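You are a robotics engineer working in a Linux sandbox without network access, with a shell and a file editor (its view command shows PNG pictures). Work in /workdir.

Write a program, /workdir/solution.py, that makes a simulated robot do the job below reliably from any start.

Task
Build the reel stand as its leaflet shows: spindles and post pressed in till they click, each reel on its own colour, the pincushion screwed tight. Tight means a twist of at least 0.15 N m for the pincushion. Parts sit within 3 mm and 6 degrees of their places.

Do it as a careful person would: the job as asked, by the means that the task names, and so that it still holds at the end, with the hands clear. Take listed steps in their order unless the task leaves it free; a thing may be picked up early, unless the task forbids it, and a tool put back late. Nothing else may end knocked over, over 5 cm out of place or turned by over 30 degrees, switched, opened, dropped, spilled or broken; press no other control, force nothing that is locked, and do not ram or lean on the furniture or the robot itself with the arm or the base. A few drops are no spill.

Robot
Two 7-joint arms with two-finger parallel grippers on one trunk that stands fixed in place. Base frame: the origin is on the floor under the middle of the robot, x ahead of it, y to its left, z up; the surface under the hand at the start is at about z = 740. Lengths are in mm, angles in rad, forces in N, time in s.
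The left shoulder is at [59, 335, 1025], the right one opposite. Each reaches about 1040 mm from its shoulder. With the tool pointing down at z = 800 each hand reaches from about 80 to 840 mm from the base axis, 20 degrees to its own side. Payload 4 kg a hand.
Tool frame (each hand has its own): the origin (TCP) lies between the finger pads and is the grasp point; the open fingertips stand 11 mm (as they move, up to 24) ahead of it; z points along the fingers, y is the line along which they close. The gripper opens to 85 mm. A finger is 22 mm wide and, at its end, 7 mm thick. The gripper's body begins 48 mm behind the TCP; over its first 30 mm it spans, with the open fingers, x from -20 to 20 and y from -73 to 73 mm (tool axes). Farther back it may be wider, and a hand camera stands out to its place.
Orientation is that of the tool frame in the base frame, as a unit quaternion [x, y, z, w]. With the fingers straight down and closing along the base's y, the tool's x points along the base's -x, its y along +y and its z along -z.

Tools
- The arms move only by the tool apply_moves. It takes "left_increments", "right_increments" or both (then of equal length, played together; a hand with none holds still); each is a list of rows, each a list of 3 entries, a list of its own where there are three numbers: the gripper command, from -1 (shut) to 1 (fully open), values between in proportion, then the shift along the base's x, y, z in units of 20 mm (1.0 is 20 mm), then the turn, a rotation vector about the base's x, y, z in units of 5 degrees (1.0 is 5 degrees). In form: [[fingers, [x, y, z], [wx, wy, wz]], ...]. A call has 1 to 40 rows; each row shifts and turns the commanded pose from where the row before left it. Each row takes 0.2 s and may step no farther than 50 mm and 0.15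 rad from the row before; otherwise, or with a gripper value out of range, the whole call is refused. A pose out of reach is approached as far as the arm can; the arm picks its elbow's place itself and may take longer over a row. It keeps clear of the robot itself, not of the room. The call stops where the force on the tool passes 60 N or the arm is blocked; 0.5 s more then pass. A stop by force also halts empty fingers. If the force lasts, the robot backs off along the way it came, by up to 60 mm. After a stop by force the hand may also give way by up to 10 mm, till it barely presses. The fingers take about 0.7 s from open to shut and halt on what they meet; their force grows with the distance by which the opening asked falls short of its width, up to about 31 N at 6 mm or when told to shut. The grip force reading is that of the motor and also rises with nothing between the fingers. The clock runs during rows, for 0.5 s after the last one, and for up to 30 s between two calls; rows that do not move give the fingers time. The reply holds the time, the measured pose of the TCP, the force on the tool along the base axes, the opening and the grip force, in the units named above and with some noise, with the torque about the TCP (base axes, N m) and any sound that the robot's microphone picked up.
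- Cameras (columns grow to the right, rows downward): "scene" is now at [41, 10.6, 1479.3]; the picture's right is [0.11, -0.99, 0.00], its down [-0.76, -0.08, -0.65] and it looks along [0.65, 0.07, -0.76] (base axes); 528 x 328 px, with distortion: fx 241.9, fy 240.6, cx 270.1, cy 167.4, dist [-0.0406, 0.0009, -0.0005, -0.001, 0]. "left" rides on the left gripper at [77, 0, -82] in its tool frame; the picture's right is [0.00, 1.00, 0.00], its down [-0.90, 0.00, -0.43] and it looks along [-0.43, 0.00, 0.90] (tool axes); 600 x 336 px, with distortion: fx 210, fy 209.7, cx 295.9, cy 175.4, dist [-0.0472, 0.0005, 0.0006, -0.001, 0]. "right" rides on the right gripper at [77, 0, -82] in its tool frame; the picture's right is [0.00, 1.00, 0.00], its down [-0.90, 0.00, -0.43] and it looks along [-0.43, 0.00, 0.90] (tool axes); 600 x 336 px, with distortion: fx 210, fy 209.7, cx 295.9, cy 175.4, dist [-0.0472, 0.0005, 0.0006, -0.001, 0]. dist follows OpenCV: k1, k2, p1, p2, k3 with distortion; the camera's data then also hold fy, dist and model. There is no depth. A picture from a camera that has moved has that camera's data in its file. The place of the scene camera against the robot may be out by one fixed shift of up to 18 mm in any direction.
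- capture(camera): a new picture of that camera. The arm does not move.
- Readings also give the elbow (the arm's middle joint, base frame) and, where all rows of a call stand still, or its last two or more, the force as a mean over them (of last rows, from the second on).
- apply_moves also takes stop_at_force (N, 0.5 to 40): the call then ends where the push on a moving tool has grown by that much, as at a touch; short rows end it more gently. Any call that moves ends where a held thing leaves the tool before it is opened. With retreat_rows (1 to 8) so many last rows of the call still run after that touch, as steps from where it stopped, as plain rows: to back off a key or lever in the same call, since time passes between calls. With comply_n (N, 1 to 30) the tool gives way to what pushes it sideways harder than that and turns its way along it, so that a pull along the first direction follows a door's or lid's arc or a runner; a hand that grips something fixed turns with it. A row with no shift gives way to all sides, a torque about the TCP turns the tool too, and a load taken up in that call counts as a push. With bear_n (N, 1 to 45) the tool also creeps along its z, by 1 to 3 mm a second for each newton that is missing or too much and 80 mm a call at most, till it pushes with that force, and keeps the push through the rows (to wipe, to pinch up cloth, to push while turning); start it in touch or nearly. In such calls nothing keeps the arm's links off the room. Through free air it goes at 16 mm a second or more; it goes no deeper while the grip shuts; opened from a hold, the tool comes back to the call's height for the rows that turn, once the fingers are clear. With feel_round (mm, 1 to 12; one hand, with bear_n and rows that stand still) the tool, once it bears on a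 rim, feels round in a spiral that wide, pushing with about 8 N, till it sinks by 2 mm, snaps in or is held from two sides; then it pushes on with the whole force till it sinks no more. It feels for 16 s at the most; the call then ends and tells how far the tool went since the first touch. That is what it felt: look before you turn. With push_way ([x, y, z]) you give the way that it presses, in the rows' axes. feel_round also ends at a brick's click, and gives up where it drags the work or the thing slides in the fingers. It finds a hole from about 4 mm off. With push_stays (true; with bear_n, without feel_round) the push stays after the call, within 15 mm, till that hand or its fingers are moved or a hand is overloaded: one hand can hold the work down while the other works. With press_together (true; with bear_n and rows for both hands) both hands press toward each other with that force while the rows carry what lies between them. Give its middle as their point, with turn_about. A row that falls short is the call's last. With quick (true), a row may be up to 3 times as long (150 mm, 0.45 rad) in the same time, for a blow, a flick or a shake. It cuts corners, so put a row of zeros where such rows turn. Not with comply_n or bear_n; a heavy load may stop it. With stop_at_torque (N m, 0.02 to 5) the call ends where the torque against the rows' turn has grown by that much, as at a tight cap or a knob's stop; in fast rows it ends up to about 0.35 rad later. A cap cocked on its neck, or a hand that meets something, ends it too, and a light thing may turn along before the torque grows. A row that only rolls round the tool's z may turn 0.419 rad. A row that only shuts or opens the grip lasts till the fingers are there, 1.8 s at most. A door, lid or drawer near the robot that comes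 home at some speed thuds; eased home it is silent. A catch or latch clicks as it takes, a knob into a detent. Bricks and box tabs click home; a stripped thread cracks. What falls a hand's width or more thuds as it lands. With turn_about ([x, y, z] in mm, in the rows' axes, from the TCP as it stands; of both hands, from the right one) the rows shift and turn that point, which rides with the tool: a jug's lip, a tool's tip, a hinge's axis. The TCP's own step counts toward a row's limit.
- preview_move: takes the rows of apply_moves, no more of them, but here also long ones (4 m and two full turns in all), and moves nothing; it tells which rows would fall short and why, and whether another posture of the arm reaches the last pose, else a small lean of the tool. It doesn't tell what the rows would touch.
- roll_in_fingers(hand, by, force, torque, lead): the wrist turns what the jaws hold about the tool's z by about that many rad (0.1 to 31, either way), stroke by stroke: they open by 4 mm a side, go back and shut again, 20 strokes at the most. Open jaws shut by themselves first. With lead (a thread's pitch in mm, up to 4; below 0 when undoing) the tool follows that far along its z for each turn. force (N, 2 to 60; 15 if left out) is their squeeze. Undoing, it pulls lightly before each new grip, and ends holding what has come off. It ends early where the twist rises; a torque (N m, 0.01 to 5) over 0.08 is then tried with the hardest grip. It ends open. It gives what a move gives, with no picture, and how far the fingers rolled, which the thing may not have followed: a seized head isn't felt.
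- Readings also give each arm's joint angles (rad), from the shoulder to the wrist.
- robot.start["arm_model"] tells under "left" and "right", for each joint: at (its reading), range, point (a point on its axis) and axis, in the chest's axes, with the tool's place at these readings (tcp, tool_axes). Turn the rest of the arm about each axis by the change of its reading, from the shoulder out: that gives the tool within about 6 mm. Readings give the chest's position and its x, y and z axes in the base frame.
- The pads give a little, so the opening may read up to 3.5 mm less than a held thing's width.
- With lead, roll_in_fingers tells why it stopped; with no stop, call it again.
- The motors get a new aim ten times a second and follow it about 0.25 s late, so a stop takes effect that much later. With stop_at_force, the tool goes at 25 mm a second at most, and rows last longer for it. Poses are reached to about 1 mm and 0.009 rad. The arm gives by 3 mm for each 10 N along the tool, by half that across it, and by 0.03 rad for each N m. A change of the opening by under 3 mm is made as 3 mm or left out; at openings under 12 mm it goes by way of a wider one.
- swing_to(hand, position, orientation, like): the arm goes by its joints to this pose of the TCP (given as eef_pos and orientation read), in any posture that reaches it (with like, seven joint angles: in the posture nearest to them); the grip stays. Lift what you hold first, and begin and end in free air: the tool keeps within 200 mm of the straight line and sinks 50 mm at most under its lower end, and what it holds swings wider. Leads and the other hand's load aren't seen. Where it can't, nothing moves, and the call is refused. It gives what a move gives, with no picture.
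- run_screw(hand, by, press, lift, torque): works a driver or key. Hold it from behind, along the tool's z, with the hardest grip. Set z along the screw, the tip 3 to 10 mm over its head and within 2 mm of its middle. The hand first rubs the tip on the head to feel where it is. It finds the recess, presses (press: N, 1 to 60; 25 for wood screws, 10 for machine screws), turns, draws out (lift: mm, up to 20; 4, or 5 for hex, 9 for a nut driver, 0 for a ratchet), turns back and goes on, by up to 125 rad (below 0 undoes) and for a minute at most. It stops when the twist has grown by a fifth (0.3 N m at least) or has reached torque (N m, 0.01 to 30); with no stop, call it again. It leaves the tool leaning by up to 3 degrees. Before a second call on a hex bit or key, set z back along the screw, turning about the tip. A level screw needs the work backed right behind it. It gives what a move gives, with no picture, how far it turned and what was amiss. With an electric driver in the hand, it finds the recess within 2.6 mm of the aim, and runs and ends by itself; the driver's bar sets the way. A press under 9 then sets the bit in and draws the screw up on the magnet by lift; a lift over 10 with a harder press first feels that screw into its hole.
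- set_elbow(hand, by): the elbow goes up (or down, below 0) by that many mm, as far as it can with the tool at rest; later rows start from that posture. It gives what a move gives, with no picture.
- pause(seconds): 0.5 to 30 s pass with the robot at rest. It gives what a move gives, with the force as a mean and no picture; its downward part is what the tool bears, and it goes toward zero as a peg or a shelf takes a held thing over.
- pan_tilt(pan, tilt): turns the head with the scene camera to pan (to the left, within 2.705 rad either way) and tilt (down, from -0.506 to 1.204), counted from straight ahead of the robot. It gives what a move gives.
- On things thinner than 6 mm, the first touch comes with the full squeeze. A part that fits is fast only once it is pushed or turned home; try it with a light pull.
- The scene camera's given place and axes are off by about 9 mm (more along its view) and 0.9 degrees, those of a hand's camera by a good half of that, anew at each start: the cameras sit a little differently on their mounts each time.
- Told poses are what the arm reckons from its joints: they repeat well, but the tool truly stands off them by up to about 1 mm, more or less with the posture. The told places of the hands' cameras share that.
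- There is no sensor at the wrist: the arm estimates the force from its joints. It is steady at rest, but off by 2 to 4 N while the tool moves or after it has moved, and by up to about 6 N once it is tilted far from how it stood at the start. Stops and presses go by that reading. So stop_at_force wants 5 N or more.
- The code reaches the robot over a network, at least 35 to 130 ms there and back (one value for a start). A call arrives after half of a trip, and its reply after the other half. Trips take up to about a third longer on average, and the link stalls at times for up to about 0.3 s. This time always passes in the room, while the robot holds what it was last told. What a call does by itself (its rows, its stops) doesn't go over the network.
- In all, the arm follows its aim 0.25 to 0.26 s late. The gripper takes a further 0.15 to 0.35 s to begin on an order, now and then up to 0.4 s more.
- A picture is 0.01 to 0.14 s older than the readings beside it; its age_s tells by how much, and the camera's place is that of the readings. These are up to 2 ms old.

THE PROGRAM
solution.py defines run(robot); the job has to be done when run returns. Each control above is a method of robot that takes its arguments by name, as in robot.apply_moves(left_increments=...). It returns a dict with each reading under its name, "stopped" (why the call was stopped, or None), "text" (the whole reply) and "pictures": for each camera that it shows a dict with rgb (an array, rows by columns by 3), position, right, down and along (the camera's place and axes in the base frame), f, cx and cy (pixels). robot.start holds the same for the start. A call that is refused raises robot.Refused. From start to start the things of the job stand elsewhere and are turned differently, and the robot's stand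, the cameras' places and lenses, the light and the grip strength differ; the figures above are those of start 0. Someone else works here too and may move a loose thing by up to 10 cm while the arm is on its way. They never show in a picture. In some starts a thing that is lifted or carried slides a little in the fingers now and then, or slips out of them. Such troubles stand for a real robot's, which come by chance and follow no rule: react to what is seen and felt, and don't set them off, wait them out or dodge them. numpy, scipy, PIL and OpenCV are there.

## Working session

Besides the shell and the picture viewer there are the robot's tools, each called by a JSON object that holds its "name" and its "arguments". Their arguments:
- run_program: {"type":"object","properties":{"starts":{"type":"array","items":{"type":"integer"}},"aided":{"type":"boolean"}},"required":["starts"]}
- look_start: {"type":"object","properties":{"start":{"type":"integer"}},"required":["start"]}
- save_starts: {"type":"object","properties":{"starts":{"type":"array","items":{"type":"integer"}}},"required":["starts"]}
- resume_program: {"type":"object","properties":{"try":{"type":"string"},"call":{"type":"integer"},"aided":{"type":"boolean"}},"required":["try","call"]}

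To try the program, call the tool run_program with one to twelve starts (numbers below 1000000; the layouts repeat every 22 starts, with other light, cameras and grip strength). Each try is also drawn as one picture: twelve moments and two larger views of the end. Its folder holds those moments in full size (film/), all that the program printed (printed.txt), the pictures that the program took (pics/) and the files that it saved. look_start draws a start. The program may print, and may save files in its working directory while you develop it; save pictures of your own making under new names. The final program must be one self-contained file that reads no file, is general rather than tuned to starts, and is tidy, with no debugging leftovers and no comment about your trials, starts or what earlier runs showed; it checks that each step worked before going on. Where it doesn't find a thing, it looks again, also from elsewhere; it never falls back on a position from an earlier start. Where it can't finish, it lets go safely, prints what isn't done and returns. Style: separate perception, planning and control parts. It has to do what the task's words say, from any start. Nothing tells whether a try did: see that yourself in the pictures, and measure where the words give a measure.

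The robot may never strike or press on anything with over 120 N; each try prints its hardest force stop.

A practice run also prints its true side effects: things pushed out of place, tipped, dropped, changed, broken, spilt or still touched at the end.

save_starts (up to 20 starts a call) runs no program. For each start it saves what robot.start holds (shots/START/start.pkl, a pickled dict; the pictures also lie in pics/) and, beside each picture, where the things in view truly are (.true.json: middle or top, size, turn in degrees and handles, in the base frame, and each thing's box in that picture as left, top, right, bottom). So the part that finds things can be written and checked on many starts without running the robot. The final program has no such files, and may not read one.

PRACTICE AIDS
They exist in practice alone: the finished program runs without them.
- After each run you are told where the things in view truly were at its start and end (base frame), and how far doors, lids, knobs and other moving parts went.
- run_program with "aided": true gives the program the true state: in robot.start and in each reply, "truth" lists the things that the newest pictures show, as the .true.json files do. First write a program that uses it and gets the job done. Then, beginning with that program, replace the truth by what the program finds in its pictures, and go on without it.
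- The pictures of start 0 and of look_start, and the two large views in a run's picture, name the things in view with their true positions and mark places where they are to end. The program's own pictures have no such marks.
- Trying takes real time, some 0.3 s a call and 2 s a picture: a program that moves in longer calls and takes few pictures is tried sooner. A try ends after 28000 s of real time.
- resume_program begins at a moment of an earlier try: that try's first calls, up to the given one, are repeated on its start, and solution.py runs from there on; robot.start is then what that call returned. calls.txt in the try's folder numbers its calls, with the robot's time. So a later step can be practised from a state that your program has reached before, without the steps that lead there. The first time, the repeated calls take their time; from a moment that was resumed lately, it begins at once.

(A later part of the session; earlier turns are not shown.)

```bash
cd /workdir; cat src/a_model.py src/f_arm.py
```

```text
"""Builds the reel stand: spindles, reels, post, bobbin disc, bobbins, pincushion.

Lengths are in mm and angles in degrees unless a name says otherwise. The file has four parts:
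the shapes of things and hands, perception, planning and control.
"""
from collections import Counter
from contextlib import suppress
from copy import copy
from dataclasses import dataclass, field, replace
from functools import cache, cached_property, partial, reduce
from itertools import product
from operator import itemgetter

import cv2
import numpy as np
from scipy import ndimage
from scipy.optimize import least_squares, linear_sum_assignment
from scipy.spatial.transform import Rotation

# ======================================================================================
# Shapes
# ======================================================================================

UP = np.array([0.0, 0.0, 1.0])
TABLE_Z = 740.0
BASE_TOP = 22.0
TENON_TOP = 37.0
HOLE_FLOOR = 8.5
HOLE_CIRCLE = 78.0
PIN_CIRCLE = 38.0
RACK_TOP = 26.0
RACK_FLOOR = 6.0
RACK_PITCH = 40.0
SPINDLE_LENGTH = 75.0
REEL_HEIGHT = 46.0
FLANGE = 4.0
POST_SHOULDER = 95.0
POST_NECK = 115.0
POST_HEIGHT = 129.0
DISC_PLATE = 8.0
DISC_HEIGHT = 23.5
BOBBIN_HEIGHT = 11.5
CUSHION_RIM = 25.0
CUSHION_HEIGHT = 41.0
CUSHION_SEAT = 118.3
THREAD_LENGTH = 7.5
THREAD_LEAD = 1.25


def heading(angle):
    """Level unit vector(s) at that angle from the x axis."""
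    angle = np.radians(angle)
    return np.stack([np.cos(angle), np.sin(angle), np.zeros_like(angle)], -1)


def turn(angle):
    return Rotation.from_euler("z", angle, degrees=True)


def tipping(axis):
    """The shortest turn that brings the vertical onto an axis."""
    normal = np.cross(UP, axis)
    sine = np.linalg.norm(normal)
    return Rotation.from_rotvec(normal / (sine + 1e-12) * np.arctan2(sine, axis[2]))


def wrap(angle, period=360.0):
    return (angle + period / 2) % period - period / 2


@dataclass(frozen=True)
class Pose:
    pos: np.ndarray
    rot: Rotation = field(default_factory=Rotation.identity)

    def __call__(self, points):
        return np.asarray(points, float) @ self.rot.as_matrix().T + self.pos

    def __mul__(self, other):
        return Pose(self(other.pos), self.rot * other.rot)

    def inv(self):
        return Pose(-self.rot.inv().apply(self.pos), self.rot.inv())

    def shifted(self, by):
        return Pose(self.pos + by, self.rot)

    def turned(self, rot, about):
        return Pose(about + rot.apply(self.pos - about), rot * self.rot)

    @property
    def yaw(self):
        x_axis = self.rot.apply([1, 0, 0])
        return np.degrees(np.arctan2(x_axis[1], x_axis[0]))

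    @property
    def tilt(self):
        return np.degrees(np.arccos(np.clip(self.rot.apply(UP)[2], -1, 1)))


def upright(pos, yaw=0.0):
    return Pose(np.array(pos, float), turn(yaw))


def still_point(start, end, height):
    """The point at that height about which a thing has turned from one pose to another."""
    change = end * start.inv()
    rows = change.rot.as_matrix()[:2]
    return np.r_[np.linalg.solve(np.eye(2) - rows[:, :2], rows[:, 2] * height + change.pos[:2]), height]


@dataclass(frozen=True)
class Solid:
    """An upright cylinder (one half width) or box (two) in a thing's own frame."""
    half: tuple
    low: float
    high: float
    at: tuple = (0.0, 0.0)

    def distance(self, points):
        flat = np.abs(points[..., :2] - self.at)
        if len(self.half) == 1:
            flat = np.linalg.norm(flat, axis=-1, keepdims=True)
        height = np.maximum(self.low - points[..., 2:], points[..., 2:] - self.high)
        out = np.concatenate([flat - self.half, height], -1)
        return np.linalg.norm(np.maximum(out, 0), axis=-1) + np.minimum(out.max(-1), 0)

    def cuts(self, points, eye):
        """Which lines of sight from the points to an eye pass through the solid."""
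        middle = np.array([*self.at, (self.low + self.high) / 2])
        half = np.array([self.half[0], self.half[-1], (self.high - self.low) / 2]) - 0.15
        start, sight = points - middle, eye - points + 1e-9
        ends = np.stack([(-half - start) / sight, (half - start) / sight])
        enter = np.maximum(ends.min(0).max(-1), 1.5 / np.linalg.norm(sight, axis=-1))
        leave = np.minimum(ends.max(0).min(-1), 1)
        if len(self.half) == 2:
            return enter < leave
        start, sight = start[:, :2], sight[:, :2]
        closest = np.clip(-(start * sight).sum(1) / (sight * sight).sum(1), enter, leave)
        return (enter < leave) & (np.linalg.norm(start + closest[:, None] * sight, axis=1) < half[0])


PINS = PIN_CIRCLE * heading(np.arange(4) * 90.0)
HOLES = HOLE_CIRCLE * heading(np.arange(6) * 60.0)
SOLIDS = {
    "base": [Solid((105,), 0, BASE_TOP), Solid((8, 8), BASE_TOP, TENON_TOP)],
    "rack": [Solid((122, 20), 0, RACK_TOP)],
    "spindle": [Solid((4,), 1, SPINDLE_LENGTH - 4), Solid((0.5,), 0, SPINDLE_LENGTH)],
    "reel": [Solid((18,), 0, FLANGE), Solid((16.5,), FLANGE, REEL_HEIGHT - FLANGE),
             Solid((18,), REEL_HEIGHT - FLANGE, REEL_HEIGHT)],
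    "post": [Solid((14, 14), 0, POST_SHOULDER), Solid((8, 8), POST_SHOULDER, POST_NECK - 1.5),
             Solid((3.8,), POST_NECK - 1.5, POST_HEIGHT)],
    "disc": [Solid((52,), 0, DISC_PLATE), Solid((14, 14), DISC_PLATE, DISC_HEIGHT)]
            + [Solid((2.5,), DISC_PLATE, DISC_HEIGHT, tuple(pin[:2])) for pin in PINS],
    "bobbin": [Solid((10.5,), 0, BOBBIN_HEIGHT)],
    "cushion": [Solid((22,), 0, CUSHION_RIM), Solid((18,), CUSHION_RIM, 34),
                Solid((12,), 34, CUSHION_HEIGHT)],
}


@dataclass(eq=False)
class Thing:
    """A part; the origin of its pose is the middle of its foot. A reel knows its ring's number."""
    kind: str
    pose: Pose
    ring: int = -1

    def distance(self, points):
        local = self.pose.inv()(points)
        return np.min([solid.distance(local) for solid in SOLIDS[self.kind]], 0)

    def hides(self, points, eye):
        inverse = self.pose.inv()
        points, eye = inverse(points), inverse(eye)
        return np.any([solid.cuts(points, eye) for solid in SOLIDS[self.kind]], 0)

    @property
    def height(self):
        return max(solid.high for solid in SOLIDS[self.kind])

    @property
    def radius(self):
        return np.linalg.norm(SOLIDS[self.kind][0].half)

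    @property
    def lies(self):
        return self.pose.tilt > 45

    @property
    def propped(self):
        return self.lies and abs(self.pose.tilt - 90) > 10

    @property
    def middle(self):
        return self.pose(self.height / 2 * UP)

    @property
    def top(self):
        return self.middle + self.radius * UP if self.lies else self.pose(self.height * UP)

    @property
    def end_for_end(self):
        """Its pose with foot and top swapped."""
        return self.pose * Pose(self.height * UP, Rotation.from_quat([1, 0, 0, 0]))


def lying(kind, place, yaw, lean=0.0):
    """A thing on its side, with its middle over a place and its top toward yaw, raised by lean."""
    thing = Thing(kind, Pose(place, turn(yaw) * Rotation.from_euler("y", 90 - lean, degrees=True)))
    height = SOLIDS[kind][0].half[0] + abs(thing.middle - place)[2]
    thing.pose = thing.pose.shifted(place - thing.middle + height * UP)
    return thing


PAD_MIDDLE = np.array([0.0, 0.0, 5.5])
CAMERA_PLACE = np.array([77.0, 0.0, -82.0])
CAMERA_AXIS = np.array([-0.43, 0.0, 0.9])


def finger_advance(opening):
    """How far the fingers stand ahead of their fully open place."""
    return min(13.3, np.sqrt(57.15 ** 2 - (opening / 2 - 4.9) ** 2) - 43.05)


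def fingertips(opening):
    """The two corners of the pads' front edge, seen along the line on which they close."""
    return np.array([[x, 0, 11 + finger_advance(opening)] for x in (-11, 11)])


def block(front, back, steps):
    """Points filling a block between two faces (half width in x, least y, most y, z)."""
    u, v, w = np.meshgrid(np.linspace(-1, 1, steps[0]), np.linspace(0, 1, steps[1]),
                          np.linspace(0, 1, steps[2]))
    half, y0, y1, z = (np.outer(1 - w.ravel(), front) + np.outer(w.ravel(), back)).T
    return np.stack([u.ravel() * half, y0 + v.ravel() * (y1 - y0), z], -1)


def finger_blocks(opening):
    """The links of both fingers as clouds of points in the tool frame."""
    y, z = opening / 2, finger_advance(opening)
    links = [block((11, y, y + 7.5, z + 11), (11, y, y + 7.5, z - 27), (5, 2, 7)),
             block((8, y + 7, y + 13, z + 1), (8, y + 7, y + 15, z - 22), (3, 2, 4)),
             block((14, y + 1, y + 16, z - 26), (14, y + 1, y + 32, z - 42), (4, 4, 3)),
             block((20, y + 1, y + 14, z - 30), (20, 7, 22, -80), (5, 3, 7)),
             block((14, y + 14, y + 32, z - 36), (14, 48, 72, -85), (4, 3, 6))]
    return [link * [1, side, 1] for link in links for side in (1, -1)]


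@cache
def hand_points(opening):
    """Fingers, palm, wrist and camera as one cloud of points in the tool frame."""
    palm = block((20, -40, 40, -50), (38, -45, 45, -90), (5, 7, 4))
    wrist = block((42, -42, 42, -90), (50, -50, 50, -320), (5, 5, 10))
    camera = block((18, -25, 25, -72), (18, -25, 25, -110), (3, 4, 3)) + [80, 0, 0]
    return np.vstack(finger_blocks(opening) + [palm, wrist, camera])


# ======================================================================================
# Control: one arm
# ======================================================================================

POSTURE = [0.0, 0.5, 0.0, 1.8, 0.0, 0.45]  # the first six joints (rad) with the elbow up
TOUCH = 6.0  # the least push (N) that tells a touch
SPRING = 1.15  # the push (N) for each mm that the tool is sent past a touch
GIVE = 0.45  # how far the tool then strays sideways for each mm, by the sine of its lean


class Arm:
    def __init__(self, robot, side):
        self.robot, self.side = robot, side
        self.sign = 1 if side == "left" else -1
        self.mount = np.zeros(6)
        self.fingers = 1.0
        self.held, self.width, self.ajar = None, 0.0, 85.0
        self.parked = False
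        self.clicks = 0
        self.read(robot.start)
        self.aim = self.pose
        model = robot.start["arm_model"][side]
        joints = np.array(model["point"], float)
        shoulder = robot.start["chest position"] + joints[1] @ np.array(robot.start["chest axes"])
        links = np.linalg.norm(np.diff([*joints[1:6:2], model["tcp"]], axis=0), axis=1)
        self.reach = Reach(shoulder, links[0] + links[1], links[2])

    def read(self, reply):
        self.pose = Pose(np.array(reply[f"{self.side}_eef_pos"], float),
                         Rotation.from_quat(reply[f"{self.side}_orientation"]))
        self.opening = float(np.clip(reply[f"{self.side}_gripper_width"], 0, 85))
        self.load, self.twist = -reply[f"{self.side}_ft_force"][2], reply[f"{self.side}_torque"][2]
        self.stopped = reply["stopped"]
        self.fell_short = "out of reach" in reply["text"]
        self.listen(reply)

    def listen(self, reply):
        self.clicks += any(sound in str(reply.get("heard")) for sound in ("snap", "click"))

    def look(self):
        reply = self.robot.capture(camera=self.side)
        self.listen(reply)
        return View(reply["pictures"][self.side], self.pose, self.opening, self.mount)

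    def follow(self, *poses, pace=40.0, bearing=False, **options):
        """Goes through the poses, pace mm a row at most, and makes sure that a held thing came along.

        Rows count from the commanded pose, which lies off the measured one while the arm is
        bearing on something.
        """
        rows = []
        for start, goal in zip((self.aim,) + poses, poses):
            shift, swing = goal.pos - start.pos, np.degrees((goal.rot * start.rot.inv()).as_rotvec())
            count = int(np.ceil(max(np.linalg.norm(shift) / pace, np.linalg.norm(swing) / 8, 1)))
            rows += [[self.fingers, (shift / count / 20).tolist(), (swing / count / 5).tolist()]] * count
        for first in range(0, len(rows), 40):
            self.read(self.robot.apply_moves(**{f"{self.side}_increments": rows[first:first + 40]},
                                             **options))
            if self.stopped or self.fell_short:
                break
        bearing = bearing and not (self.stopped or self.fell_short) and self.off(poses[-1]) > 1.8
        self.aim, self.parked = poses[-1] if bearing else self.pose, False
        if self.held and not self.holds():
            raise Trouble(f"the {self.held.kind} has left the fingers")

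    def holds(self):
        return abs(self.opening - self.width) < 4

    def off(self, goal):
        """How far the tool is from a pose, counting a degree as a millimetre."""
        return max(np.linalg.norm(goal.pos - self.pose.pos),
                   np.degrees((goal.rot * self.pose.rot.inv()).magnitude()))

    def move(self, goal, pace=40.0, within=3.0):
        """Goes straight to a pose through free air."""
        for _ in range(3):
            if self.off(goal) < min(within, 1.0):
                break
            self.follow(goal, pace=pace)
            if self.stopped:
                raise Trouble(f"the {self.side} arm was stopped: {self.stopped}")
            if self.off(goal) < within:
                break
        if self.off(goal) > 3.0:
            raise Trouble(f"the {self.side} arm fell short by {self.off(goal):.0f} mm")

    def swing(self, goal):
        """Goes to a pose by the joints, which also gives the arm its usual posture."""
        for roll in (0.0, 2.8, -2.8):
            with suppress(self.robot.Refused):
                self.read(self.robot.swing_to(hand=self.side, position=goal.pos.tolist(),
                                              orientation=goal.rot.as_quat().tolist(), like=POSTURE + [roll]))
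                self.aim, self.parked = self.pose, False
                return
        raise Trouble(f"the {self.side} arm finds no way to swing")

    def feel_to(self, goal, pace, force=TOUCH):
        """Goes straight toward a pose till the push grows by force, and eases off there."""
        self.follow(goal, pace=pace, bearing=True, stop_at_force=force)
        self.ease()

    def approach(self, goal):
        """Goes to a pose through what should be free air, and gives up at a touch."""
        for pace in (5, 3):
            if self.off(goal) > 3:
                self.feel_to(goal, pace)
        if self.off(goal) > 3:
            raise Trouble(f"the {self.side} hand met something on its way")
        self.move(goal, within=1.5)

    def feel_down(self, height, pace, force=TOUCH):
        self.feel_to(self.pose.shifted((height - self.pose.pos[2]) * UP), pace, force)

    def press(self, force, slack):
        """Pushes straight down with up to that force, with slack mm of travel to spare.

        The wrist gives toward where the hand leans, so the tool is sent back against that.
        """
        way = -UP - GIVE * self.pose.rot.apply(UP) * [1, 1, 0]
        self.feel_to(self.pose.shifted((slack + force / SPRING) * way), 2, force)

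    def ease(self):
        if self.aim is not self.pose:
            self.follow(self.pose)

    def wiggle(self, radius):
        """Bears down lightly and goes once round a small circle, so that a part slips off a rim."""
        down = self.pose.shifted(-4.5 * UP)
        ways = heading(self.pose.yaw + np.arange(180, 571, 30.0))
        self.follow(down, *(down.shifted(radius * way) for way in ways), down, bearing=True)
        self.ease()

    def is_held_down(self):
        """Tries with a light pull whether the held thing is fast: it stays down, or it weighs too much."""
        start = self.pose
        self.follow(start.shifted(5 * UP), pace=3, bearing=True)
        fast = self.pose.pos[2] - start.pos[2] < 3.4 or self.load > TOUCH
        self.follow(start)
        return fast

    def holds_loose(self):
        """Whether the fingers hold a thing that can be lifted away, unlike a cushion in its thread."""
        return self.held and self.holds() and not (self.held.kind == "cushion" and self.is_held_down())

    def rise(self, height, pace=30.0):
        """Goes straight up to that height, or as near to it as the arm reaches."""
        for up in np.arange(height - self.pose.pos[2], 1, -10):
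            if self.reach.margin(self.pose.shifted(up * UP)) > -10:
                self.move(self.pose.shifted(up * UP), pace)
                break

    def hang(self, tool=None):
        """How far the fingers and what they hold reach below the tool's origin."""
        tool = tool or self.pose
        below = tool.pos[2] - tool(hand_points(0))[:, 2].min()
        return max(below, tool.pos[2] - (tool * self.held.pose).pos[2] + 8) if self.held else below

    def ask_opening(self, opening):
        """Sets the opening that the fingers take during the next move."""
        self.held = None
        self.fingers = float(np.clip(opening / 42.5 - 1, -1, 1))

    def set_opening(self, opening):
        self.ask_opening(opening)
        self.follow(self.pose)

    def grip(self, thing, width):
        """Shuts the fingers on a thing of that width."""
        self.width, self.ajar = width, (self.fingers + 1) * 42.5
        self.set_opening(0)
        if not self.holds():
            self.release()
            raise Trouble(f"the fingers missed the {thing.kind}")
        self.held = replace(thing, pose=self.pose.inv() * thing.pose)

    def release(self):
        """Opens the fingers as far as they were before the grip."""
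        self.set_opening(self.ajar)
```

```bash
cd /workdir; cat dev.py; cat replay.py; cat x15.py; cat lg.py; cat peek.py; cat rec.py
```

```text
import pickle,cv2,sys,glob,time
for f in sorted(glob.glob('/workdir/src/[a-z]_*.py')): exec(compile(open(f).read(),f,'exec'))
from mont import mont
np.set_printoptions(suppress=True,precision=2,linewidth=170)
def mk(p,mount=np.zeros(6)):
    p={'tag':'','width':85,**p}
    v=View(p,Pose(np.array(p['tcp'],float),Rotation.from_quat(p['quat'])),p['width'],mount); v.tag=p['tag']; v.truth=p.get('truth'); v.cam=p['cam']; return v
def draw(v,items,k=4,half=None,centre=None,gamma=0.8,text=''):
    """items: list of (edges,pose,things)"""
    pts=[]
    for edges,pose,things in items:
        e=in_sight(v,edges,pose,things)
        if e: pts.append(v.project(pose(np.vstack([x.points for x in e]))))
    pts=np.vstack(pts) if pts else np.zeros((0,2))
    if centre is None: centre=(pts.min(0)+pts.max(0))/2 if len(pts) else np.array([300,170])
    if half is None: half=200//k
    o=np.round(centre-half).astype(int)
    pad=cv2.copyMakeBorder(v.rgb,400,400,400,400,cv2.BORDER_CONSTANT)
    o=np.clip(o,-400,[600,336])
    im=pad[o[1]+400:o[1]+400+2*half,o[0]+400:o[0]+400+2*half]
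    im=(255*np.clip(im,0,1)**gamma).astype(np.uint8)[:,:,::-1]
    im=cv2.resize(im,None,fx=k,fy=k,interpolation=cv2.INTER_CUBIC)
    for q in (pts-o+0.5)*k-0.5: cv2.circle(im,tuple(np.round(q).astype(int).tolist()),1,(255,255,0),-1)
    cv2.putText(im,text,(3,12),0,0.45,(0,0,255),1)
    return im

import replay as _rp, lg as _lg
from types import SimpleNamespace as _NS
_logs={}
def state(d,i):
    if d not in _logs: _logs[d]=(_lg.load(d),_rp.states(d))
    L,S=_logs[d]; s=S[i]
    P=lambda p:Pose(p[0].copy(),Rotation.from_quat(p[1]))
    T=lambda t:t and Thing(t[0],P(t[1]),t[2])
    p=L[i][2]['pictures'][s['side']]
    v=View({**p,'rgb':cv2.imdecode(p['rgb'],1)},P(s['tool']),s['opening'],s['mount'])
    n=_NS(v=v,held=T(s['held']),base=T(s['base']),rack=T(s['rack']),loose=[T(t) for t in s['loose']],mounted=[T(t) for t in s['mounted']],where=s['where'],i=i,side=s['side'],table=s['table'] and (Table(*s['table']) if len(s['table'])==3 else Table(s['table'][0][:,0].min(0),s['table'][0][:,0].max(0),s['table'][1])),hues=s['hues'])
    n.things=[t for t in [n.base,n.rack]+n.loose+n.mounted if t]
    return n
def caps(d,pat=''):
    import re
    return [i for i,s in _rp.states(d).items() if re.search(pat,s['where'])]
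"""Replays a recorded try against the solution.py that was run (or the current one)."""
import importlib.util,cv2,sys,pickle
from lg import load
class End(BaseException): pass
class Fake:
    class Refused(Exception): pass
    def __init__(s,log,until=None):
        s.log=log; s.i=0; s.start=s.dec(log[0][2]); s.until=until or len(log)
    def dec(s,r):
        r=dict(r)
        if 'pictures' in r: r['pictures']={c:{**p,'rgb':cv2.imdecode(p['rgb'],1)} for c,p in r['pictures'].items()}
        return r
    def __getattr__(s,name):
        def call(**kw):
            s.i+=1
            if s.i>=s.until: raise End()
            n,k,r,w=s.log[s.i]
            if n!=name: print('MISMATCH',s.i,n,name); raise End()
            if 'refused' in r: raise s.Refused(r['refused'])
            return s.dec(r)
        return call
def module(d):
    sp=importlib.util.spec_from_file_location('sol',f'/workdir/runs/{d}/solution.py'); m=importlib.util.module_from_spec(sp); sys.modules['sol']=m; sp.loader.exec_module(m); return m
def states(d,quiet=True):
    """Replays, and gives for each capture: the view and a snapshot of the things."""
    import os,io,contextlib
    f=f'/workdir/runs/{d}/states.pkl'
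    if os.path.exists(f): return pickle.load(open(f,'rb'))
    m=module(d); fake=Fake(load(d)); out={}
    b=m.Builder(fake); look=m.Arm.look
    P=lambda p:(p.pos.copy(),p.rot.as_quat())
    T=lambda t:t and (t.kind,P(t.pose),t.ring)
    def spy(arm,*a,**k):
        v=look(arm,*a,**k)
        out[fake.i]=dict(side=arm.side,tool=P(arm.pose),opening=arm.opening,mount=arm.mount.copy(),held=T(arm.held),base=T(b.base),rack=T(b.rack),loose=[T(t) for t in b.loose],mounted=[T(t) for t in b.mounted],where=fake.log[fake.i][3],table=b.table and ((b.table.low,b.table.high,b.table.back) if hasattr(b.table,'low') else (b.table.outline[:,0].min(0),b.table.outline[:,0].max(0),b.table.back)),hues=b.hues)
        return v
    m.Arm.look=spy
    with contextlib.redirect_stdout(io.StringIO()):
        try: b.build()
        except End: pass
        except Exception as e: print('EXC',e,file=sys.stderr)
    last={s['side']:s['mount'] for s in out.values()}
    for s in out.values():
        if not s['mount'].any(): s['mount']=last[s['side']]
    if fake.i<len(fake.log)-1: print('replayed only',fake.i,len(fake.log))
    pickle.dump(out,open(f,'wb')); return out
if __name__=='__main__':
    for d in sys.argv[1:]: print(d,len(states(d)))

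# ---- practice: staged drops ----
import builtins as _bi
def print(*a):
    if not str(a[0]).startswith(('fallen','  at','lead','spot')): _bi.print(*a)
_follow=Arm.follow; _state={'n':Counter(),'plan':None}
def _dropping(arm,*poses,pace=40.0,bearing=False,**options):
    st=_state
    if st['plan'] is None:
        st['rng']=np.random.default_rng(int(abs(arm.robot.start['left_eef_pos'][0])*10)); st['plan']=DROPS(st['rng'])
    d=poses[-1].pos-arm.aim.pos
    if arm.held and not bearing and np.hypot(*d[:2])>90 and not is_askew(arm.pose) and 'aim' in [f.name for f in __import__('traceback').extract_stack()]:
        k=arm.held.kind; st['n'][k]+=1
        if (k,st['n'][k]) in st['plan']:
            N=int(np.ceil(np.linalg.norm(d)/40)); j=int(st['rng'].integers(max(N//3-1,0),max(N-1,1))); op=(arm.width+5)/42.5-1
            rows=[[-1 if i<j else op,(d/N/20*(i<N)).tolist(),[0,0,0]] for i in range(j+4)]
            arm.robot.apply_moves(**{arm.side+'_increments':rows})
            arm.read(arm.robot.apply_moves(**{arm.side+'_increments':[[-1,[0,0,0],[0,0,0]]]})); arm.aim=arm.pose
            raise Trouble(f'STAGED {k} {len(arm.robot.log)}')
    return _follow(arm,*poses,pace=pace,bearing=bearing,**options)
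Arm.follow=_dropping
def _build(self):
    self.survey()
    for slot in self.slots[:NSLOTS]: self.fill(slot)
Builder.build=_build
VIEW_SHIFTS=VIEW_SHIFTS[:5]
NSLOTS=99
def DROPS(rng):
    k=[('post',1),('disc',1),('bobbin',2),('cushion',1),('bobbin',4)]
    return [('reel',int(rng.integers(1,7)))]+[k[i] for i in rng.choice(5,2,replace=False)]
_p0=print
def print(*a):
    s=' '.join(map(str,a))
    if not any(w in s for w in ('tight','wiggle','gauged','high')) and not __import__('re').match(r'\d+ \w+ \d\.\d\d \[',s): _p0(*a)
import pickle,sys,numpy as np,re
np.set_printoptions(suppress=True,precision=1,linewidth=200)
from scipy.spatial.transform import Rotation
def load(d): return pickle.load(open(f'/workdir/runs/{d}/log.pkl','rb'))
def line(i,e):
    n,kw,r,w=e
    w=w.replace('>follow','').replace('fill>','')
    if 'refused' in r: return f"{i} {n} REFUSED {r['refused'][:200]} {w}"
    if n=='capture': return f"{i} capture {kw['camera']} {w}"
    side='left' if ('left_increments' in kw or kw.get('hand')=='left') else 'right'
    rows=kw.get(side+'_increments')
    opt={k:v for k,v in kw.items() if k.startswith('stop') or k in('bear_n','feel_round')}
    R=Rotation.from_quat(r[side+'_orientation']); z=R.apply([0,0,1]); x=R.apply([1,0,0])
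    a=lambda k:','.join(f'{v:.1f}' for v in r[side+k])
    return f"{i} t{r['t']:.0f} {side[0]} {'' if rows else n}{len(rows) if rows else ''} {list(opt.values()) or ''} p{a('_eef_pos')} y{np.degrees(np.arctan2(x[1],x[0])):.0f} F{a('_ft_force')} w{r[side+'_gripper_width']} {'STOP' if r['stopped'] else ''} {r.get('heard','')} {w}"
if __name__=='__main__':
    L=load(sys.argv[1]); a,b=(int(x) for x in sys.argv[2:4]) if len(sys.argv)>3 else (1,len(L))
    pat=sys.argv[4] if len(sys.argv)>4 else ''
    for i in range(a,min(b,len(L))):
        s=line(i,L[i])
        if re.search(pat,s): print(s)
"""peek.py RUN:CALL ... : montage of raw captures (nearest capture at or before the call)."""
import sys,cv2,numpy as np,lg
from mont import mont
ims=[];L={}
for a in sys.argv[1:]:
    d,i=a.split(':'); i=int(i); L.setdefault(d,lg.load(d)); log=L[d]
    while log[i][0]!='capture': i-=1
    p=list(log[i][2]['pictures'].values())[0]; im=cv2.imdecode(p['rgb'],1)[:,:,::-1].copy()
    cv2.putText(im,f'{d} {i}',(5,15),0,0.5,(0,0,255),1); ims.append(im)
mont(ims,'v/a.png',1,2,rot=False)


# ---- development recorder ----
import pickle as _pk, traceback as _tb, sys as _sys
_run = run
class _Rec:
    def __init__(s, r):
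        s._r = r; s.start = r.start; s.Refused = r.Refused; s.log = [('start', {}, dict(r.start), '')]
    def __getattr__(s, name):
        def call(**kw):
            where = '>'.join(f.name for f in _tb.extract_stack()[:-1] if f.name not in ('run', 'build', '<module>') and 'solution' in f.filename)
            try: rep = getattr(s._r, name)(**kw)
            except s.Refused as e:
                s.log.append((name, kw, {'refused': str(e)}, where)); raise
            s.log.append((name, kw, dict(rep), where)); return rep
        return call
def run(robot):
    r = _Rec(robot)
    try: _run(r)
    except Exception: print("\n".join(l[:150] for l in _tb.format_exc().splitlines()[-7:]))
    finally:
        for e in r.log:
            if 'pictures' in e[2]:
                e[2]['pictures'] = {c: {**p, 'rgb': cv2.imencode('.png', np.ascontiguousarray(p['rgb']))[1]} for c, p in e[2]['pictures'].items()}
        _pk.dump(r.log, open('log.pkl', 'wb'))
```

```bash
cd /workdir; cat src/b_view.py; ls runs | tail -30; ls runs/058* | head -30
```

```text
# ======================================================================================
# Perception: pictures, edges and the fitting of outlines
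# ======================================================================================

WOOD = np.array([0.75, 0.57, 0.34])
CHANNELS = {
    "any": lambda rgb: rgb,
    "light": lambda rgb: rgb.mean(-1, keepdims=True),
    "dark": lambda rgb: -rgb.mean(-1, keepdims=True),
    "blue": lambda rgb: rgb[..., 2:],
    "brass": lambda rgb: -rgb[..., 2:],
    "green": lambda rgb: rgb[..., 1:2],
    "yellow": lambda rgb: rgb[..., 1:2] - rgb[..., 2:],
    "vivid": lambda rgb: np.ptp(rgb, axis=-1, keepdims=True),
    "dull": lambda rgb: -np.ptp(rgb, axis=-1, keepdims=True),
    "pink": lambda rgb: np.minimum(rgb[..., :1] + rgb[..., 2:] - 2 * rgb[..., 1:2], 0.25),
    "wood": lambda rgb: -np.linalg.norm(rgb - WOOD, axis=-1, keepdims=True),
}


class View:
    """A hand camera's picture with the pose of the tool that carried it."""

    def __init__(self, picture, tool, opening, mount):
        self.tool, self.opening = tool, opening
        axes = np.array([picture["right"], picture["down"], picture["along"]], float).T
        self.told = Pose(np.array(picture["position"], float), Rotation.from_matrix(axes))
        self.focal = np.array([picture["f"], picture.get("fy", picture["f"])])
        self.centre = np.array([picture["cx"], picture["cy"]])
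        self.dist = np.array(picture.get("dist", np.zeros(5)), float)
        self.rgb = cv2.GaussianBlur(np.asarray(picture["rgb"], np.float32) / 255, (0, 0), 0.6)
        self.set_mount(mount)
        self.balance()

    def set_mount(self, mount):
        """Corrects the camera's told pose by a shift and a turn in its own axes."""
        self.camera = self.told * Pose(mount[:3], Rotation.from_rotvec(mount[3:]))
        self.axes = self.camera.rot.as_matrix()
        self.__dict__.pop("free", None)

    @cached_property
    def free(self):
        """1 where the picture isn't covered by the hand, else 0."""
        free = np.pad(np.ones(np.subtract(self.rgb.shape[:2], 4), np.float32), 2)
        for link in finger_blocks(self.opening) + [block((0, -40, 40, -60), (35, -40, 40, -66), (3, 9, 2))]:
            hull = cv2.convexHull(self.project(self.tool(link)).round().astype(np.int32))
            cv2.fillConvexPoly(free, hull, 0)
        return free

    def balance(self):
        """Takes out exposure and colour cast by the wood of the table."""
        pixels = self.project(plane(np.arange(520, 840, 5), np.arange(-450, 450, 5), TABLE_Z))
        rgb = self.sample(pixels)[self.sample(pixels, self.free) > 0.5] + 1e-3
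        green, blue = rgb[:, 1] / rgb[:, 0], rgb[:, 2] / rgb[:, 0]
        wood = rgb[(abs(green - 0.76) < 0.14) & (abs(blue - 0.45) < 0.17) & (rgb[:, 0] > 0.35)]
        if len(wood) > 100:
            self.rgb *= (WOOD / np.median(wood, 0)).astype(np.float32)

    def project(self, points):
        local = (points - self.camera.pos) @ self.axes
        depth = np.maximum(local[..., 2], 1)
        x, y = local[..., 0] / depth, local[..., 1] / depth
        r2 = np.minimum(x * x + y * y, 5)
        k1, k2, p1, p2, k3 = self.dist
        gain = 1 + r2 * (k1 + r2 * (k2 + r2 * k3))
        bent = np.stack([x * gain + 2 * p1 * x * y + p2 * (r2 + 2 * x * x),
                         y * gain + 2 * p2 * x * y + p1 * (r2 + 2 * y * y)], -1)
        return bent * self.focal + self.centre

    def sample(self, pixels, image=None):
        image = self.rgb if image is None else image
        pixels = np.clip(pixels, -9, 9999).astype(np.float32)
        grid = pixels if pixels.ndim == 3 else pixels.reshape(-1, 1, 2)
        values = cv2.remap(image, grid, None, cv2.INTER_LINEAR)
        return values.reshape(pixels.shape[:-1] + image.shape[2:])

    def shows(self, points, things=()):
        """Which of the points are in the picture and behind neither a finger nor a thing."""
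        seen = self.sample(self.project(points), self.free) > 0.9
        for thing in things:
            seen &= ~thing.hides(points, self.camera.pos)
        return seen


def plane(xs, ys, z):
    return np.stack(np.broadcast_arrays(xs[:, None], ys[None, :], z), -1).astype(float)


@dataclass
class Edge:
    """Points along an outline. Seen from above, the channel is higher to the left of it."""
    points: np.ndarray
    tangents: np.ndarray
    channel: str = "any"
    reach: float = np.inf

    def seen_from(self, eye):
        return self


@dataclass
class Dome:
    """The outline of an upright spheroid, which depends on where it is seen from."""
    radius: float
    rise: float
    z: float
    channel: str

    def seen_from(self, eye):
        half = np.array([self.radius, self.radius, self.rise])
        eye = (eye - self.z * UP) / half
        away = np.linalg.norm(eye)
        facing = tipping(eye)
        rim = circle(np.sqrt(1 - away ** -2), 1 / away)
        return Edge(facing.apply(rim.points) * half + self.z * UP, facing.apply(rim.tangents), self.channel)


@dataclass
class Flank:
    """One side of a cylinder's outline, or of a band that spreads less far round toward the eye."""
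    radius: float
    low: float
    high: float
    side: int
    channel: str
    spread: float

    def seen_from(self, eye):
        spread = min(np.arccos(min(self.radius / np.hypot(*eye[:2]), 1)), np.radians(self.spread))
        foot = self.radius * heading(np.degrees(np.arctan2(eye[1], eye[0]) + self.side * spread))
        return line(*[foot + self.low * UP, foot + self.high * UP][::self.side], self.channel, 12)


def flanks(radius, low, high, channel="any", spread=90):
    return [Flank(radius, low, high, side, channel, spread) for side in (1, -1)]


def circle(radius, z, channel="any", at=(0, 0, 0), count=36):
    angles = np.arange(count) * 360.0 / count
    points = np.add(at, radius * heading(angles) + z * UP)
    return Edge(points, heading(angles + 90), channel, radius)


def line(start, end, channel="any", count=8):
    start, span = np.array(start, float), np.subtract(end, start)
    points = start + np.linspace(0.12, 0.88, count)[:, None] * span
    return Edge(points, np.tile(span / np.linalg.norm(span), (count, 1)), channel)


def corners(half, z):
    return np.array([[1, -1, 0], [1, 1, 0], [-1, 1, 0], [-1, -1, 0]]) * half + z * UP


def square(half, z, channel="any", count=8):
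    ends = corners(half, z)
    return [line(ends[k - 1], ends[k], channel, count) for k in range(4)]


def uprights(half, low, high, count=10):
    return [line(a, b, count=count) for a, b in zip(corners(half, low), corners(half, high))]


def in_sight(view, edges, pose, things):
    """The stretches of the edges that the view shows."""
    eye = pose.inv()(view.camera.pos)
    edges = [edge.seen_from(eye) for edge in edges]
    seen = view.shows(pose(np.vstack([edge.points for edge in edges])), things)
    parts = np.split(seen, np.cumsum([len(edge.points) for edge in edges])[:-1])
    return [replace(edge, points=edge.points[part], tangents=edge.tangents[part])
            for edge, part in zip(edges, parts) if part.any()]


def normals(view, points, tangents):
    """Pixels of the points and the directions, in the picture, to the right of the edge."""
    pixels = view.project(points)
    along = view.project(points + 0.1 * tangents) - pixels
    along /= np.linalg.norm(along, axis=-1, keepdims=True) + 1e-9
    return pixels, np.stack([-along[..., 1], along[..., 0]], -1)


def contrast(view, pixels, across, channel):
    """The step in the channel across an edge at these pixels."""
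    step = CHANNELS[channel](view.sample(pixels - across)) \
        - CHANNELS[channel](view.sample(pixels + across))
    return np.linalg.norm(step, axis=-1) / np.sqrt(3) if channel == "any" else step[..., 0]


def trace(view, edges, pose, reach):
    """Finds each edge point in the picture, up to reach mm across the edge."""
    found = []
    for edge in edges:
        points = pose(edge.points)
        pixels, across = normals(view, points, pose.rot.apply(edge.tangents))
        scale = view.focal[0] / np.linalg.norm(points.mean(0) - view.camera.pos)
        span = max(1.5, min(reach, edge.reach) * scale)
        steps = np.arange(-np.ceil(2 * span), np.ceil(2 * span) + 1) / 2
        probes = pixels[:, None] + across[:, None] * steps[:, None]
        strength = contrast(view, probes, across[:, None], edge.channel)
        left, mid, right = strength[:, :-2], strength[:, 1:-1], strength[:, 2:]
        peaks = np.where((mid >= left) & (mid > right), np.maximum(mid, 0), 0)
        best = (peaks * np.exp(-0.7 * (steps[1:-1] / span) ** 2)).argmax(1)
        left, mid, right, peak = (a[np.arange(len(best)), best] for a in (left, mid, right, peaks))
        shift = 0.25 * (right - left) / np.maximum(2 * mid - left - right, 1e-6)
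        offset = steps[1:-1][best] + np.clip(shift, -0.25, 0.25)
        found.append((edge.points, pixels + across * offset[:, None], across,
                      np.clip((peak - 0.012) / 0.06, 0, 1)))
    return [np.concatenate(column) for column in zip(*found)]


def play(shift=(0, 0, 0), swing=(0, 0, 0), axes=Rotation.identity()):
    """The ways a pose may be off: expected shifts and turns along and about the axes."""
    ways = np.kron(np.eye(2), axes.as_matrix().T) * np.r_[shift, np.radians(swing)][:, None]
    return ways[ways.any(1)]


def fit(views, edges, pose, ways, reach, things=(), kind=None, pivot=None):
    """Moves a pose till its edges lie on those in the views.

    Gives the pose and the share of the visible edge points that were met.
    """
    pivot = pose.pos if pivot is None else pivot

    def moved(x):
        twist = x @ ways
        return pose.turned(Rotation.from_rotvec(twist[3:]), pivot).shifted(twist[:3])

    def misses(x, traces):
        now = moved(x)
        return np.concatenate([((view.project(now(points)) - pixels) * across).sum(1)
                               for view, (points, pixels, across, _) in traces])

    x = np.zeros(len(ways))
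    for span, spread in ((reach, 2.0), (reach / 2, 1.0), (reach / 4, 0.6), (0, 0.5)):
        now = moved(x)
        hiding = list(things) + ([Thing(kind, now)] if kind else [])
        seen = [(view, in_sight(view, edges, now, hiding)) for view in views]
        traces = [(view, trace(view, part, now, span)) for view, part in seen if part]
        if sum(len(found[0]) for _, found in traces) < 8:
            return pose, 0.0
        strength = np.concatenate([found[3] for _, found in traces])
        for _ in range(5):
            miss = misses(x, traces)
            slope = np.stack([misses(x + 1e-3 * e, traces) - miss for e in np.eye(len(x))], 1) * 1e3
            weight = strength / (1 + (miss / spread) ** 2) / spread ** 2
            x = x - np.linalg.solve(slope.T * weight @ slope + np.eye(len(x)),
                                    slope.T * weight @ miss + x)
    return moved(x), float(np.mean(strength * (abs(misses(x, traces)) < 1)))


def edge_scores(views, edges, pose, shifts, things=(), kind=None):
    """How well the edges meet the views for each of many shifts of the pose."""
    total, count = np.zeros(len(shifts)), 0
    hiding = list(things) + ([Thing(kind, pose)] if kind else [])
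    for view in views:
        for edge in in_sight(view, edges, pose, hiding):
            points = pose(edge.points) + shifts[:, None]
            pixels, across = normals(view, points, pose.rot.apply(edge.tangents))
            total += np.clip(contrast(view, pixels, across, edge.channel), -0.1, 0.1).sum(1)
            count += len(edge.points)
    return 10 * total / max(count, 8)


def around(reach, step=1.0):
    """Level shifts on a grid."""
    steps = np.arange(-reach, reach + step / 2, step)
    return plane(steps, steps, 0).reshape(-1, 3)


049_start34
050_start26
051_start26
052_start26
053_start26
054_start26
055_start26
056_start26
057_start5500
057_start5501
057_start5502
057_start5503
057_start5504
057_start5505
057_start5506
057_start5507
057_start5508
057_start5509
057_start5510
057_start5511
058_start5512
058_start5513
058_start5514
058_start5515
058_start5516
058_start5517
058_start5518
058_start5519
058_start5520
058_start5521
runs/058_start5512:
calls.txt
film
film.png
log.pkl
pics
printed.txt
solution.py

runs/058_start5513:
calls.txt
film
film.png
log.pkl
pics
printed.txt
solution.py

runs/058_start5514:
calls.txt
film
film.png
log.pkl
pics
printed.txt
solution.py

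runs/058_start5515:
calls.txt
film
```

```bash
cd /workdir; cat src/e_plan.py src/e_up.py
```

```text
# ======================================================================================
# Planning
# ======================================================================================

PITCHES = (15, 20, 25, 30, 35, 40, 45)


class Trouble(Exception):
    """A step can't be planned, or didn't go as planned."""


@dataclass(eq=False)
class Slot:
    """A place on the stand for a kind of thing, given relative to the part in another slot.

    Once filled it knows its part, the side of the arm that brought it, and whether it is home.
    """
    kind: str
    carrier: "Slot"
    offset: np.ndarray
    ring: int = -1
    part: Thing = None
    side: str = None
    home: bool = False

    @property
    def seat(self):
        return upright(self.carrier.part.pose(self.offset), self.carrier.part.pose.yaw)


def list_slots(base):
    """The places on the stand in the leaflet's order; within a step, the farthest first."""
    def far_first(points):
        return np.argsort(-base.pose(points)[:, 0])

    ground = Slot("base", None, np.zeros(3), part=base)
    spindles = [Slot("spindle", ground, HOLES[k] + HOLE_FLOOR * UP, k) for k in far_first(HOLES)]
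    reels = [Slot("reel", slot, (BASE_TOP - HOLE_FLOOR) * UP, slot.ring) for slot in spindles]
    post = Slot("post", ground, BASE_TOP * UP)
    disc = Slot("disc", post, POST_SHOULDER * UP)
    bobbins = [Slot("bobbin", disc, PINS[k] + DISC_PLATE * UP) for k in far_first(PINS)]
    return spindles + reels + [post, disc] + bobbins + [Slot("cushion", post, CUSHION_SEAT * UP)]


def choose(loose, slot, attempt):
    """The thing to take for a slot: one that stands in the seat's way, else another at each new attempt."""
    fitting = [thing for thing in loose if thing.kind == slot.kind and not thing.lies
               and (slot.kind != "reel" or thing.ring == slot.ring)]
    if not fitting:
        raise Trouble(f"no {slot.kind} stands in sight")
    fitting = [thing for thing in fitting if thing.distance(slot.seat(5 * UP)) < thing.radius] or fitting
    return sorted(fitting, key=lambda thing: thing.pose.pos[0])[attempt % len(fitting)]


@dataclass(frozen=True)
class Grip:
    """How a kind of thing is taken: width, room for each finger and the best lean of the hand.

    The thing's axis crosses the pads at depth along the tool, and their lowest corner stays
    at one of the heights above the thing's foot.
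    """
    width: float
    room: float
    pitch: float
    depth: float
    heights: tuple

    @property
    def opening(self):
        return self.width + 2 * self.room


GRIPS = {
    "spindle": Grip(8, 9, 25, 5.5, (26,)),
    "reel": Grip(36, 6, 22, 7, (12, 28)),
    "post": Grip(28, 9, 20, 5.5, (56,)),
    "disc": Grip(28, 5, 20, 22, (DISC_PLATE + 2,)),
    "bobbin": Grip(21, 5, 15, 22, (2,)),
    "cushion": Grip(44, 5, 20, 16, (5,)),
}


def hand_turn(yaw, pitch):
    """The hand leaning by pitch toward yaw, with its camera on the upper side."""
    return turn(yaw) * Rotation.from_euler("y", -pitch, degrees=True) * Rotation.from_quat([1, 0, 0, 0])


def nominal_hold(kind, pitch, height):
    """The pose in the tool frame of a thing that is gripped as planned."""
    rot = hand_turn(0, pitch)
    crossing = rot.apply([0, 0, GRIPS[kind].depth])
    corner = rot.apply([-11, 0, 24])
    return Pose(np.array([-crossing[0], 0, height - corner[2]]), rot).inv()


def centred_hold(tool, pose, pads):
    """The pose in the tool frame of a thing once the fingers have shut on it, pads mm up its axis."""
    local = tool.inv() * pose
    axis = local.rot.apply(UP)
    rot = hand_turn(0, np.degrees(np.arctan2(axis[0], -axis[2]))).inv()
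    return Pose(local(pads * UP) * [1, 0, 1] - rot.apply(pads * UP), rot)


@dataclass(frozen=True)
class Reach:
    """What an arm can reach, by the distance of its wrist from its shoulder."""
    shoulder: np.ndarray
    span: float
    hand: float

    def margin(self, tool):
        away = np.linalg.norm(tool([0, 0, -self.hand]) - self.shoulder)
        return min(self.span - 15 - away, away - 255)

    def bearing(self, place):
        return np.degrees(np.arctan2(place[1] - self.shoulder[1], place[0] - self.shoulder[0]))

    def crossing(self, place):
        """A cost for reaching over to the other arm's side."""
        return max(0, -place[1] * np.sign(self.shoulder[1])) / 60

    def aloft(self, rot):
        """The tool's pose at a turn of the hand, with the wrist high up where it can turn freely."""
        return Pose(self.shoulder + [420, 0, 260] + rot.apply([0, 0, self.hand]), rot)


def is_askew(tool):
    """Whether the hand leans far, or with its camera on the lower side."""
    camera_rise, _, rise = tool.rot.as_matrix()[2]
    return camera_rise < -0.1 or rise > -0.67


def clearance(tool, opening, things, table):
    """The least gap between the hand and the things or the cards; the table it may touch."""
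    points = tool(hand_points(opening))
    near = [thing for thing in things if np.linalg.norm(thing.pose.pos[:2] - tool.pos[:2]) < 400]
    return min(table.gap_to_cards(points).min(), points[:, 2].min() - TABLE_Z + 12,
               *(thing.distance(points).min() for thing in near))


def awkwardness(reach, tools, opening, things, table, lift):
    """A cost for poses of the tool that grows near the end of the arm's reach and near things.

    The hand has to reach lift mm higher too.
    """
    margin = min(reach.margin(tool.shifted(up * UP)) for tool in tools for up in (0, lift))
    if margin <= 0:
        return np.inf
    gap = min(clearance(tool, opening, things, table) for tool in tools)
    return (max(0, 30 - margin) / 20) ** 2 + (max(0, 7 - gap) / 1.5) ** 2


def best_stance(reach, kind, pose, hold, things, table, lift, sweep=0):
    """The cost and yaw of the best way to stand over a thing at pose, holding it as hold.

    The hand has to turn by sweep either way from there.
    """
    bearing = reach.bearing(pose.pos)
    if kind in SYMMETRY:
        offsets = wrap(pose.yaw - bearing + np.arange(4) * 90.0)
    else:
        offsets = np.arange(-100, 101, 10.0)
    best = np.inf, bearing
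    for offset in sorted(offsets[abs(offsets) < 105], key=abs):
        cost = (offset / 45) ** 2
        if cost >= best[0]:
            break
        tools = [upright(pose.pos, bearing + offset + way) * hold.inv() for way in {-sweep, sweep}]
        cost += awkwardness(reach, tools, GRIPS[kind].opening, things, table, lift)
        if cost < best[0]:
            best = cost, bearing + offset
    return best


@dataclass(frozen=True)
class Transfer:
    """Which arm takes a thing, how it holds it, and the thing's yaw to the hand when taken."""
    cost: float
    side: str
    hold: Pose
    yaw: float


def plan_transfer(reaches, thing, seat, things, table, sweep):
    """The best way to bring a thing to its seat with one lean of the hand, or None."""
    grip, others = GRIPS[thing.kind], [other for other in things if other is not thing]
    plans = []
    for (side, reach), pitch, height in product(reaches.items(), PITCHES, grip.heights):
        hold = nominal_hold(thing.kind, pitch, height)
        take, yaw = best_stance(reach, thing.kind, thing.pose, hold, others, table, 140)
        if np.isfinite(take):
            put, _ = best_stance(reach, thing.kind, seat, hold, others, table, 90, sweep)
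            bother = reach.crossing(thing.pose.pos) + ((pitch - grip.pitch) / 8) ** 2 + 2 * (height > grip.heights[0])
            plans.append(Transfer(take + put + bother, side, hold, yaw))
    return min((plan for plan in plans if np.isfinite(plan.cost)), key=lambda p: p.cost, default=None)


def screwing_stance(reach, cushion, things, table, sweep):
    """The hold and middle yaw with which the hand, as upright as it can be, turns the cushion."""
    others = [other for other in things if other is not cushion]
    stances = []
    for pitch in PITCHES:
        hold = nominal_hold("cushion", pitch, GRIPS["cushion"].heights[0])
        cost, yaw = best_stance(reach, "cushion", cushion.pose, hold, others, table, 60, sweep)
        stances.append((cost + (pitch / 15) ** 2, hold, yaw))
    return min(stances, key=lambda stance: stance[0])[1:]


def pressing_pose(reach, top):
    """The tool's pose, as upright as the arm reaches, with its shut fingertips on a point."""
    for pitch in range(0, 31, 5):
        rot = hand_turn(reach.bearing(top), pitch)
        tool = Pose(top + rot.apply([pitch / 8, 0, -24]), rot)
        if reach.margin(tool.shifted(20 * UP)) > 0:
            break
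    return tool


def safe_height(start, goal, hang, things):
    """The tool's height at which all that hangs from it passes over the things on the way."""
    way = np.linspace(start[:2], goal[:2], 12)
    tops = [thing.top[2] for thing in things
            if np.linalg.norm(way - thing.pose.pos[:2], axis=1).min() < thing.radius + 110]
    return max(tops + [TABLE_Z + 20]) + 16 + hang


def viewpoint(target, yaw, pitch, distance):
    """The tool's pose at which its camera looks at a target from that far."""
    rot = hand_turn(yaw, pitch)
    return Pose(target - rot.apply(CAMERA_PLACE + distance * CAMERA_AXIS + [15, 0, 0]), rot)


# ======================================================================================
# Planning: a thing that has fallen over
# ======================================================================================

# How the hand may lean from a lying thing's axis, and how far from its foot the pads may begin.
LEANS_AND_HEIGHTS = {
    "spindle": ((75, 66, -38), (32, 42, 52)),
    "reel": ((66, 60, -36), (9,)),
    "post": ((72, 62, -36), (30, 55)),
    "cushion": ((60, -36), (3,)),
}
CRAMPED = 22  # the cost from which on the hand is likely to brush against something


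@dataclass(frozen=True)
class Righting:
    """Which arm takes a lying thing, the tool's pose in its frame, its width there and where it goes."""
    cost: float
    side: str
    start: Pose
    grasp: Pose
    width: float
    goal: Pose

    @property
    def opening(self):
        return min(85, self.width + 12)


def lying_grasps(thing):
    """Ways to take a lying thing: the tool's pose in its frame, its width, whether it can stand then, a cost.

    To stand it up the fingers close across it, leaning toward its foot. Steeper grasps, and
    those by its two ends, only serve to move it to a better place. So do all grasps of a propped
    thing, which reach farther under it since its height is less sure. Its own x points down.
    """
    leans, heights = LEANS_AND_HEIGHTS[thing.kind]
    width, below = GRIPS[thing.kind].width, min(SOLIDS[thing.kind][0].half[0] - 0.5 + 6 * thing.propped, 12)
    for lean, height in product(leans + (90, 110, 125), heights):
        rot, stands = hand_turn(0 if lean > 0 else 180, lean), lean < 90 and not thing.propped
        tips = rot.apply(fingertips(width))
        tool = Pose(np.array([below - tips[:, 0].max(), 0, height - tips[:, 2].min()]), rot)
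        yield tool, width, stands, 8 * (not stands) + 2 * (lean < 0)
    for lean, yaw in product((0, 15, 30, 40, 50), (90, -90)) if thing.kind in ("spindle", "reel") else ():
        rot = lying(thing.kind, UP, 0).pose.rot.inv() * hand_turn(yaw, lean)
        low, high = rot.apply(fingertips(thing.height))
        share = 0.4 * below / max(low[0] - high[0], 0.8 * below) if lean < 35 else 0
        under = low + [0, share, 0] * (high - low)
        yield Pose([below, 0, thing.height / 2] - under, rot), thing.height, False, 9 + lean / below / 2


def free_spots(reach, things, table):
    """A few roomy places on the table near an arm."""
    spots = plane(np.arange(table.low[0] + 50, 740, 15), np.arange(table.low[1] + 50, table.high[1] - 50, 15),
                  TABLE_Z).reshape(-1, 3)
    room = np.min([thing.distance(spots + 5 * UP) for thing in things], 0)
    worth, chosen = np.minimum(room, 70) - abs(spots[:, 1] - reach.shoulder[1]) / 10, []
    for _ in range(5):
        chosen.append(spots[worth.argmax()])
        worth[np.linalg.norm(spots - chosen[-1], axis=1) < 60] = -np.inf
    return chosen


def resting_poses(kind, stands, reach, things, table):
    """Where a thing may be set down, each with a cost: a standing spindle in the rack, all else on the table."""
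    if kind == "spindle" and stands:
        spots = [seat.pos for rack in things if rack.kind == "rack" for seat in rack_seats(rack)
                 if all(thing.distance(seat(40 * UP)) > 5 for thing in things)]
    else:
        spots = free_spots(reach, things, table)
    for spot, offset in product(spots, (-20, 20, -50, 50, -85, 85)):
        yaw = reach.bearing(spot) + offset
        rest = Thing(kind, upright(spot, yaw)) if stands else lying(kind, spot, yaw + 180)
        axis = rest.pose(np.outer(np.linspace(0, rest.height, 7), UP))
        if stands or min(thing.distance(axis).min() for thing in things) > rest.radius + 5:
            yield rest.pose, (offset / 60) ** 2


def plan_righting(reaches, thing, things, table):
    """The ways to stand a lying thing up or to lay it where that is easier, the best first.

    Of ways that differ only in where the fingers take it, the best alone is kept.
    """
    others, plans = [other for other in things if other is not thing], []
    starts = [thing.pose] + [thing.end_for_end] * (thing.kind == "reel")
    off_floor = 6 * UP * (thing.pose.pos[2] - thing.radius > TABLE_Z + 5)
    rests = {(side, stands): list(resting_poses(thing.kind, stands, reach, others, table))
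             for side, reach in reaches.items() for stands in (True, False)}

    def cost(reach, tool, width):
        backward = max(0, -tool.rot.apply(UP) @ heading(reach.bearing(tool.pos)))
        return (backward / 0.15) ** 2 + reach.crossing(tool.pos) / 2 \
            + awkwardness(reach, [tool], min(85, width + 12), others, table, 80)

    for (side, reach), start in product(reaches.items(), starts):
        for grasp, width, stands, bother in lying_grasps(thing):
            take = cost(reach, (start * grasp).shifted(off_floor), width)
            if take < 30:
                put, goal = min(((cost(reach, goal * grasp, width) + askance, goal)
                                 for goal, askance in rests[side, stands]), key=itemgetter(0), default=(np.inf, None))
                if put < 30:
                    plans.append(Righting(take + put + bother, side, start, grasp, width, goal))
    unlike = {}
    for plan in sorted(plans, key=lambda plan: plan.cost):
        unlike.setdefault((plan.side, *(plan.start * plan.grasp).rot.as_matrix().round(1).ravel()), plan)
    return list(unlike.values())


def find_hindrance(reaches, thing, loose, things, table):
    """The standing thing but for which a lying one could be taken with ease, or None."""
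    standing = [other for other in loose if not other.lies and other.kind != "spindle"]
    for other in sorted(standing, key=lambda other: other.distance(thing.middle))[:3]:
        plans = plan_righting(reaches, thing, [each for each in things if each is not other], table)
        if plans and plans[0].cost < CRAMPED - 2:
            return other
    return None
```

```bash
cd /workdir; ls runs/057*/states.pkl runs/058*/states.pkl 2>/dev/null; (time (for s in 5512 5514 5515 5516 5517; do python replay.py 058_start$s; done)) > o1.txt 2>&1 & (cd /workdir; time (for s in 5518 5519 5520 5521 5513; do python replay.py 058_start$s; done)) > o2.txt 2>&1; wait; cat o1.txt o2.txt
```

```text
runs/057_start5509/states.pkl
Still running in the background as job /tmp/bash_jobs.1000/ba2857dcb25f (pid 6711).
```

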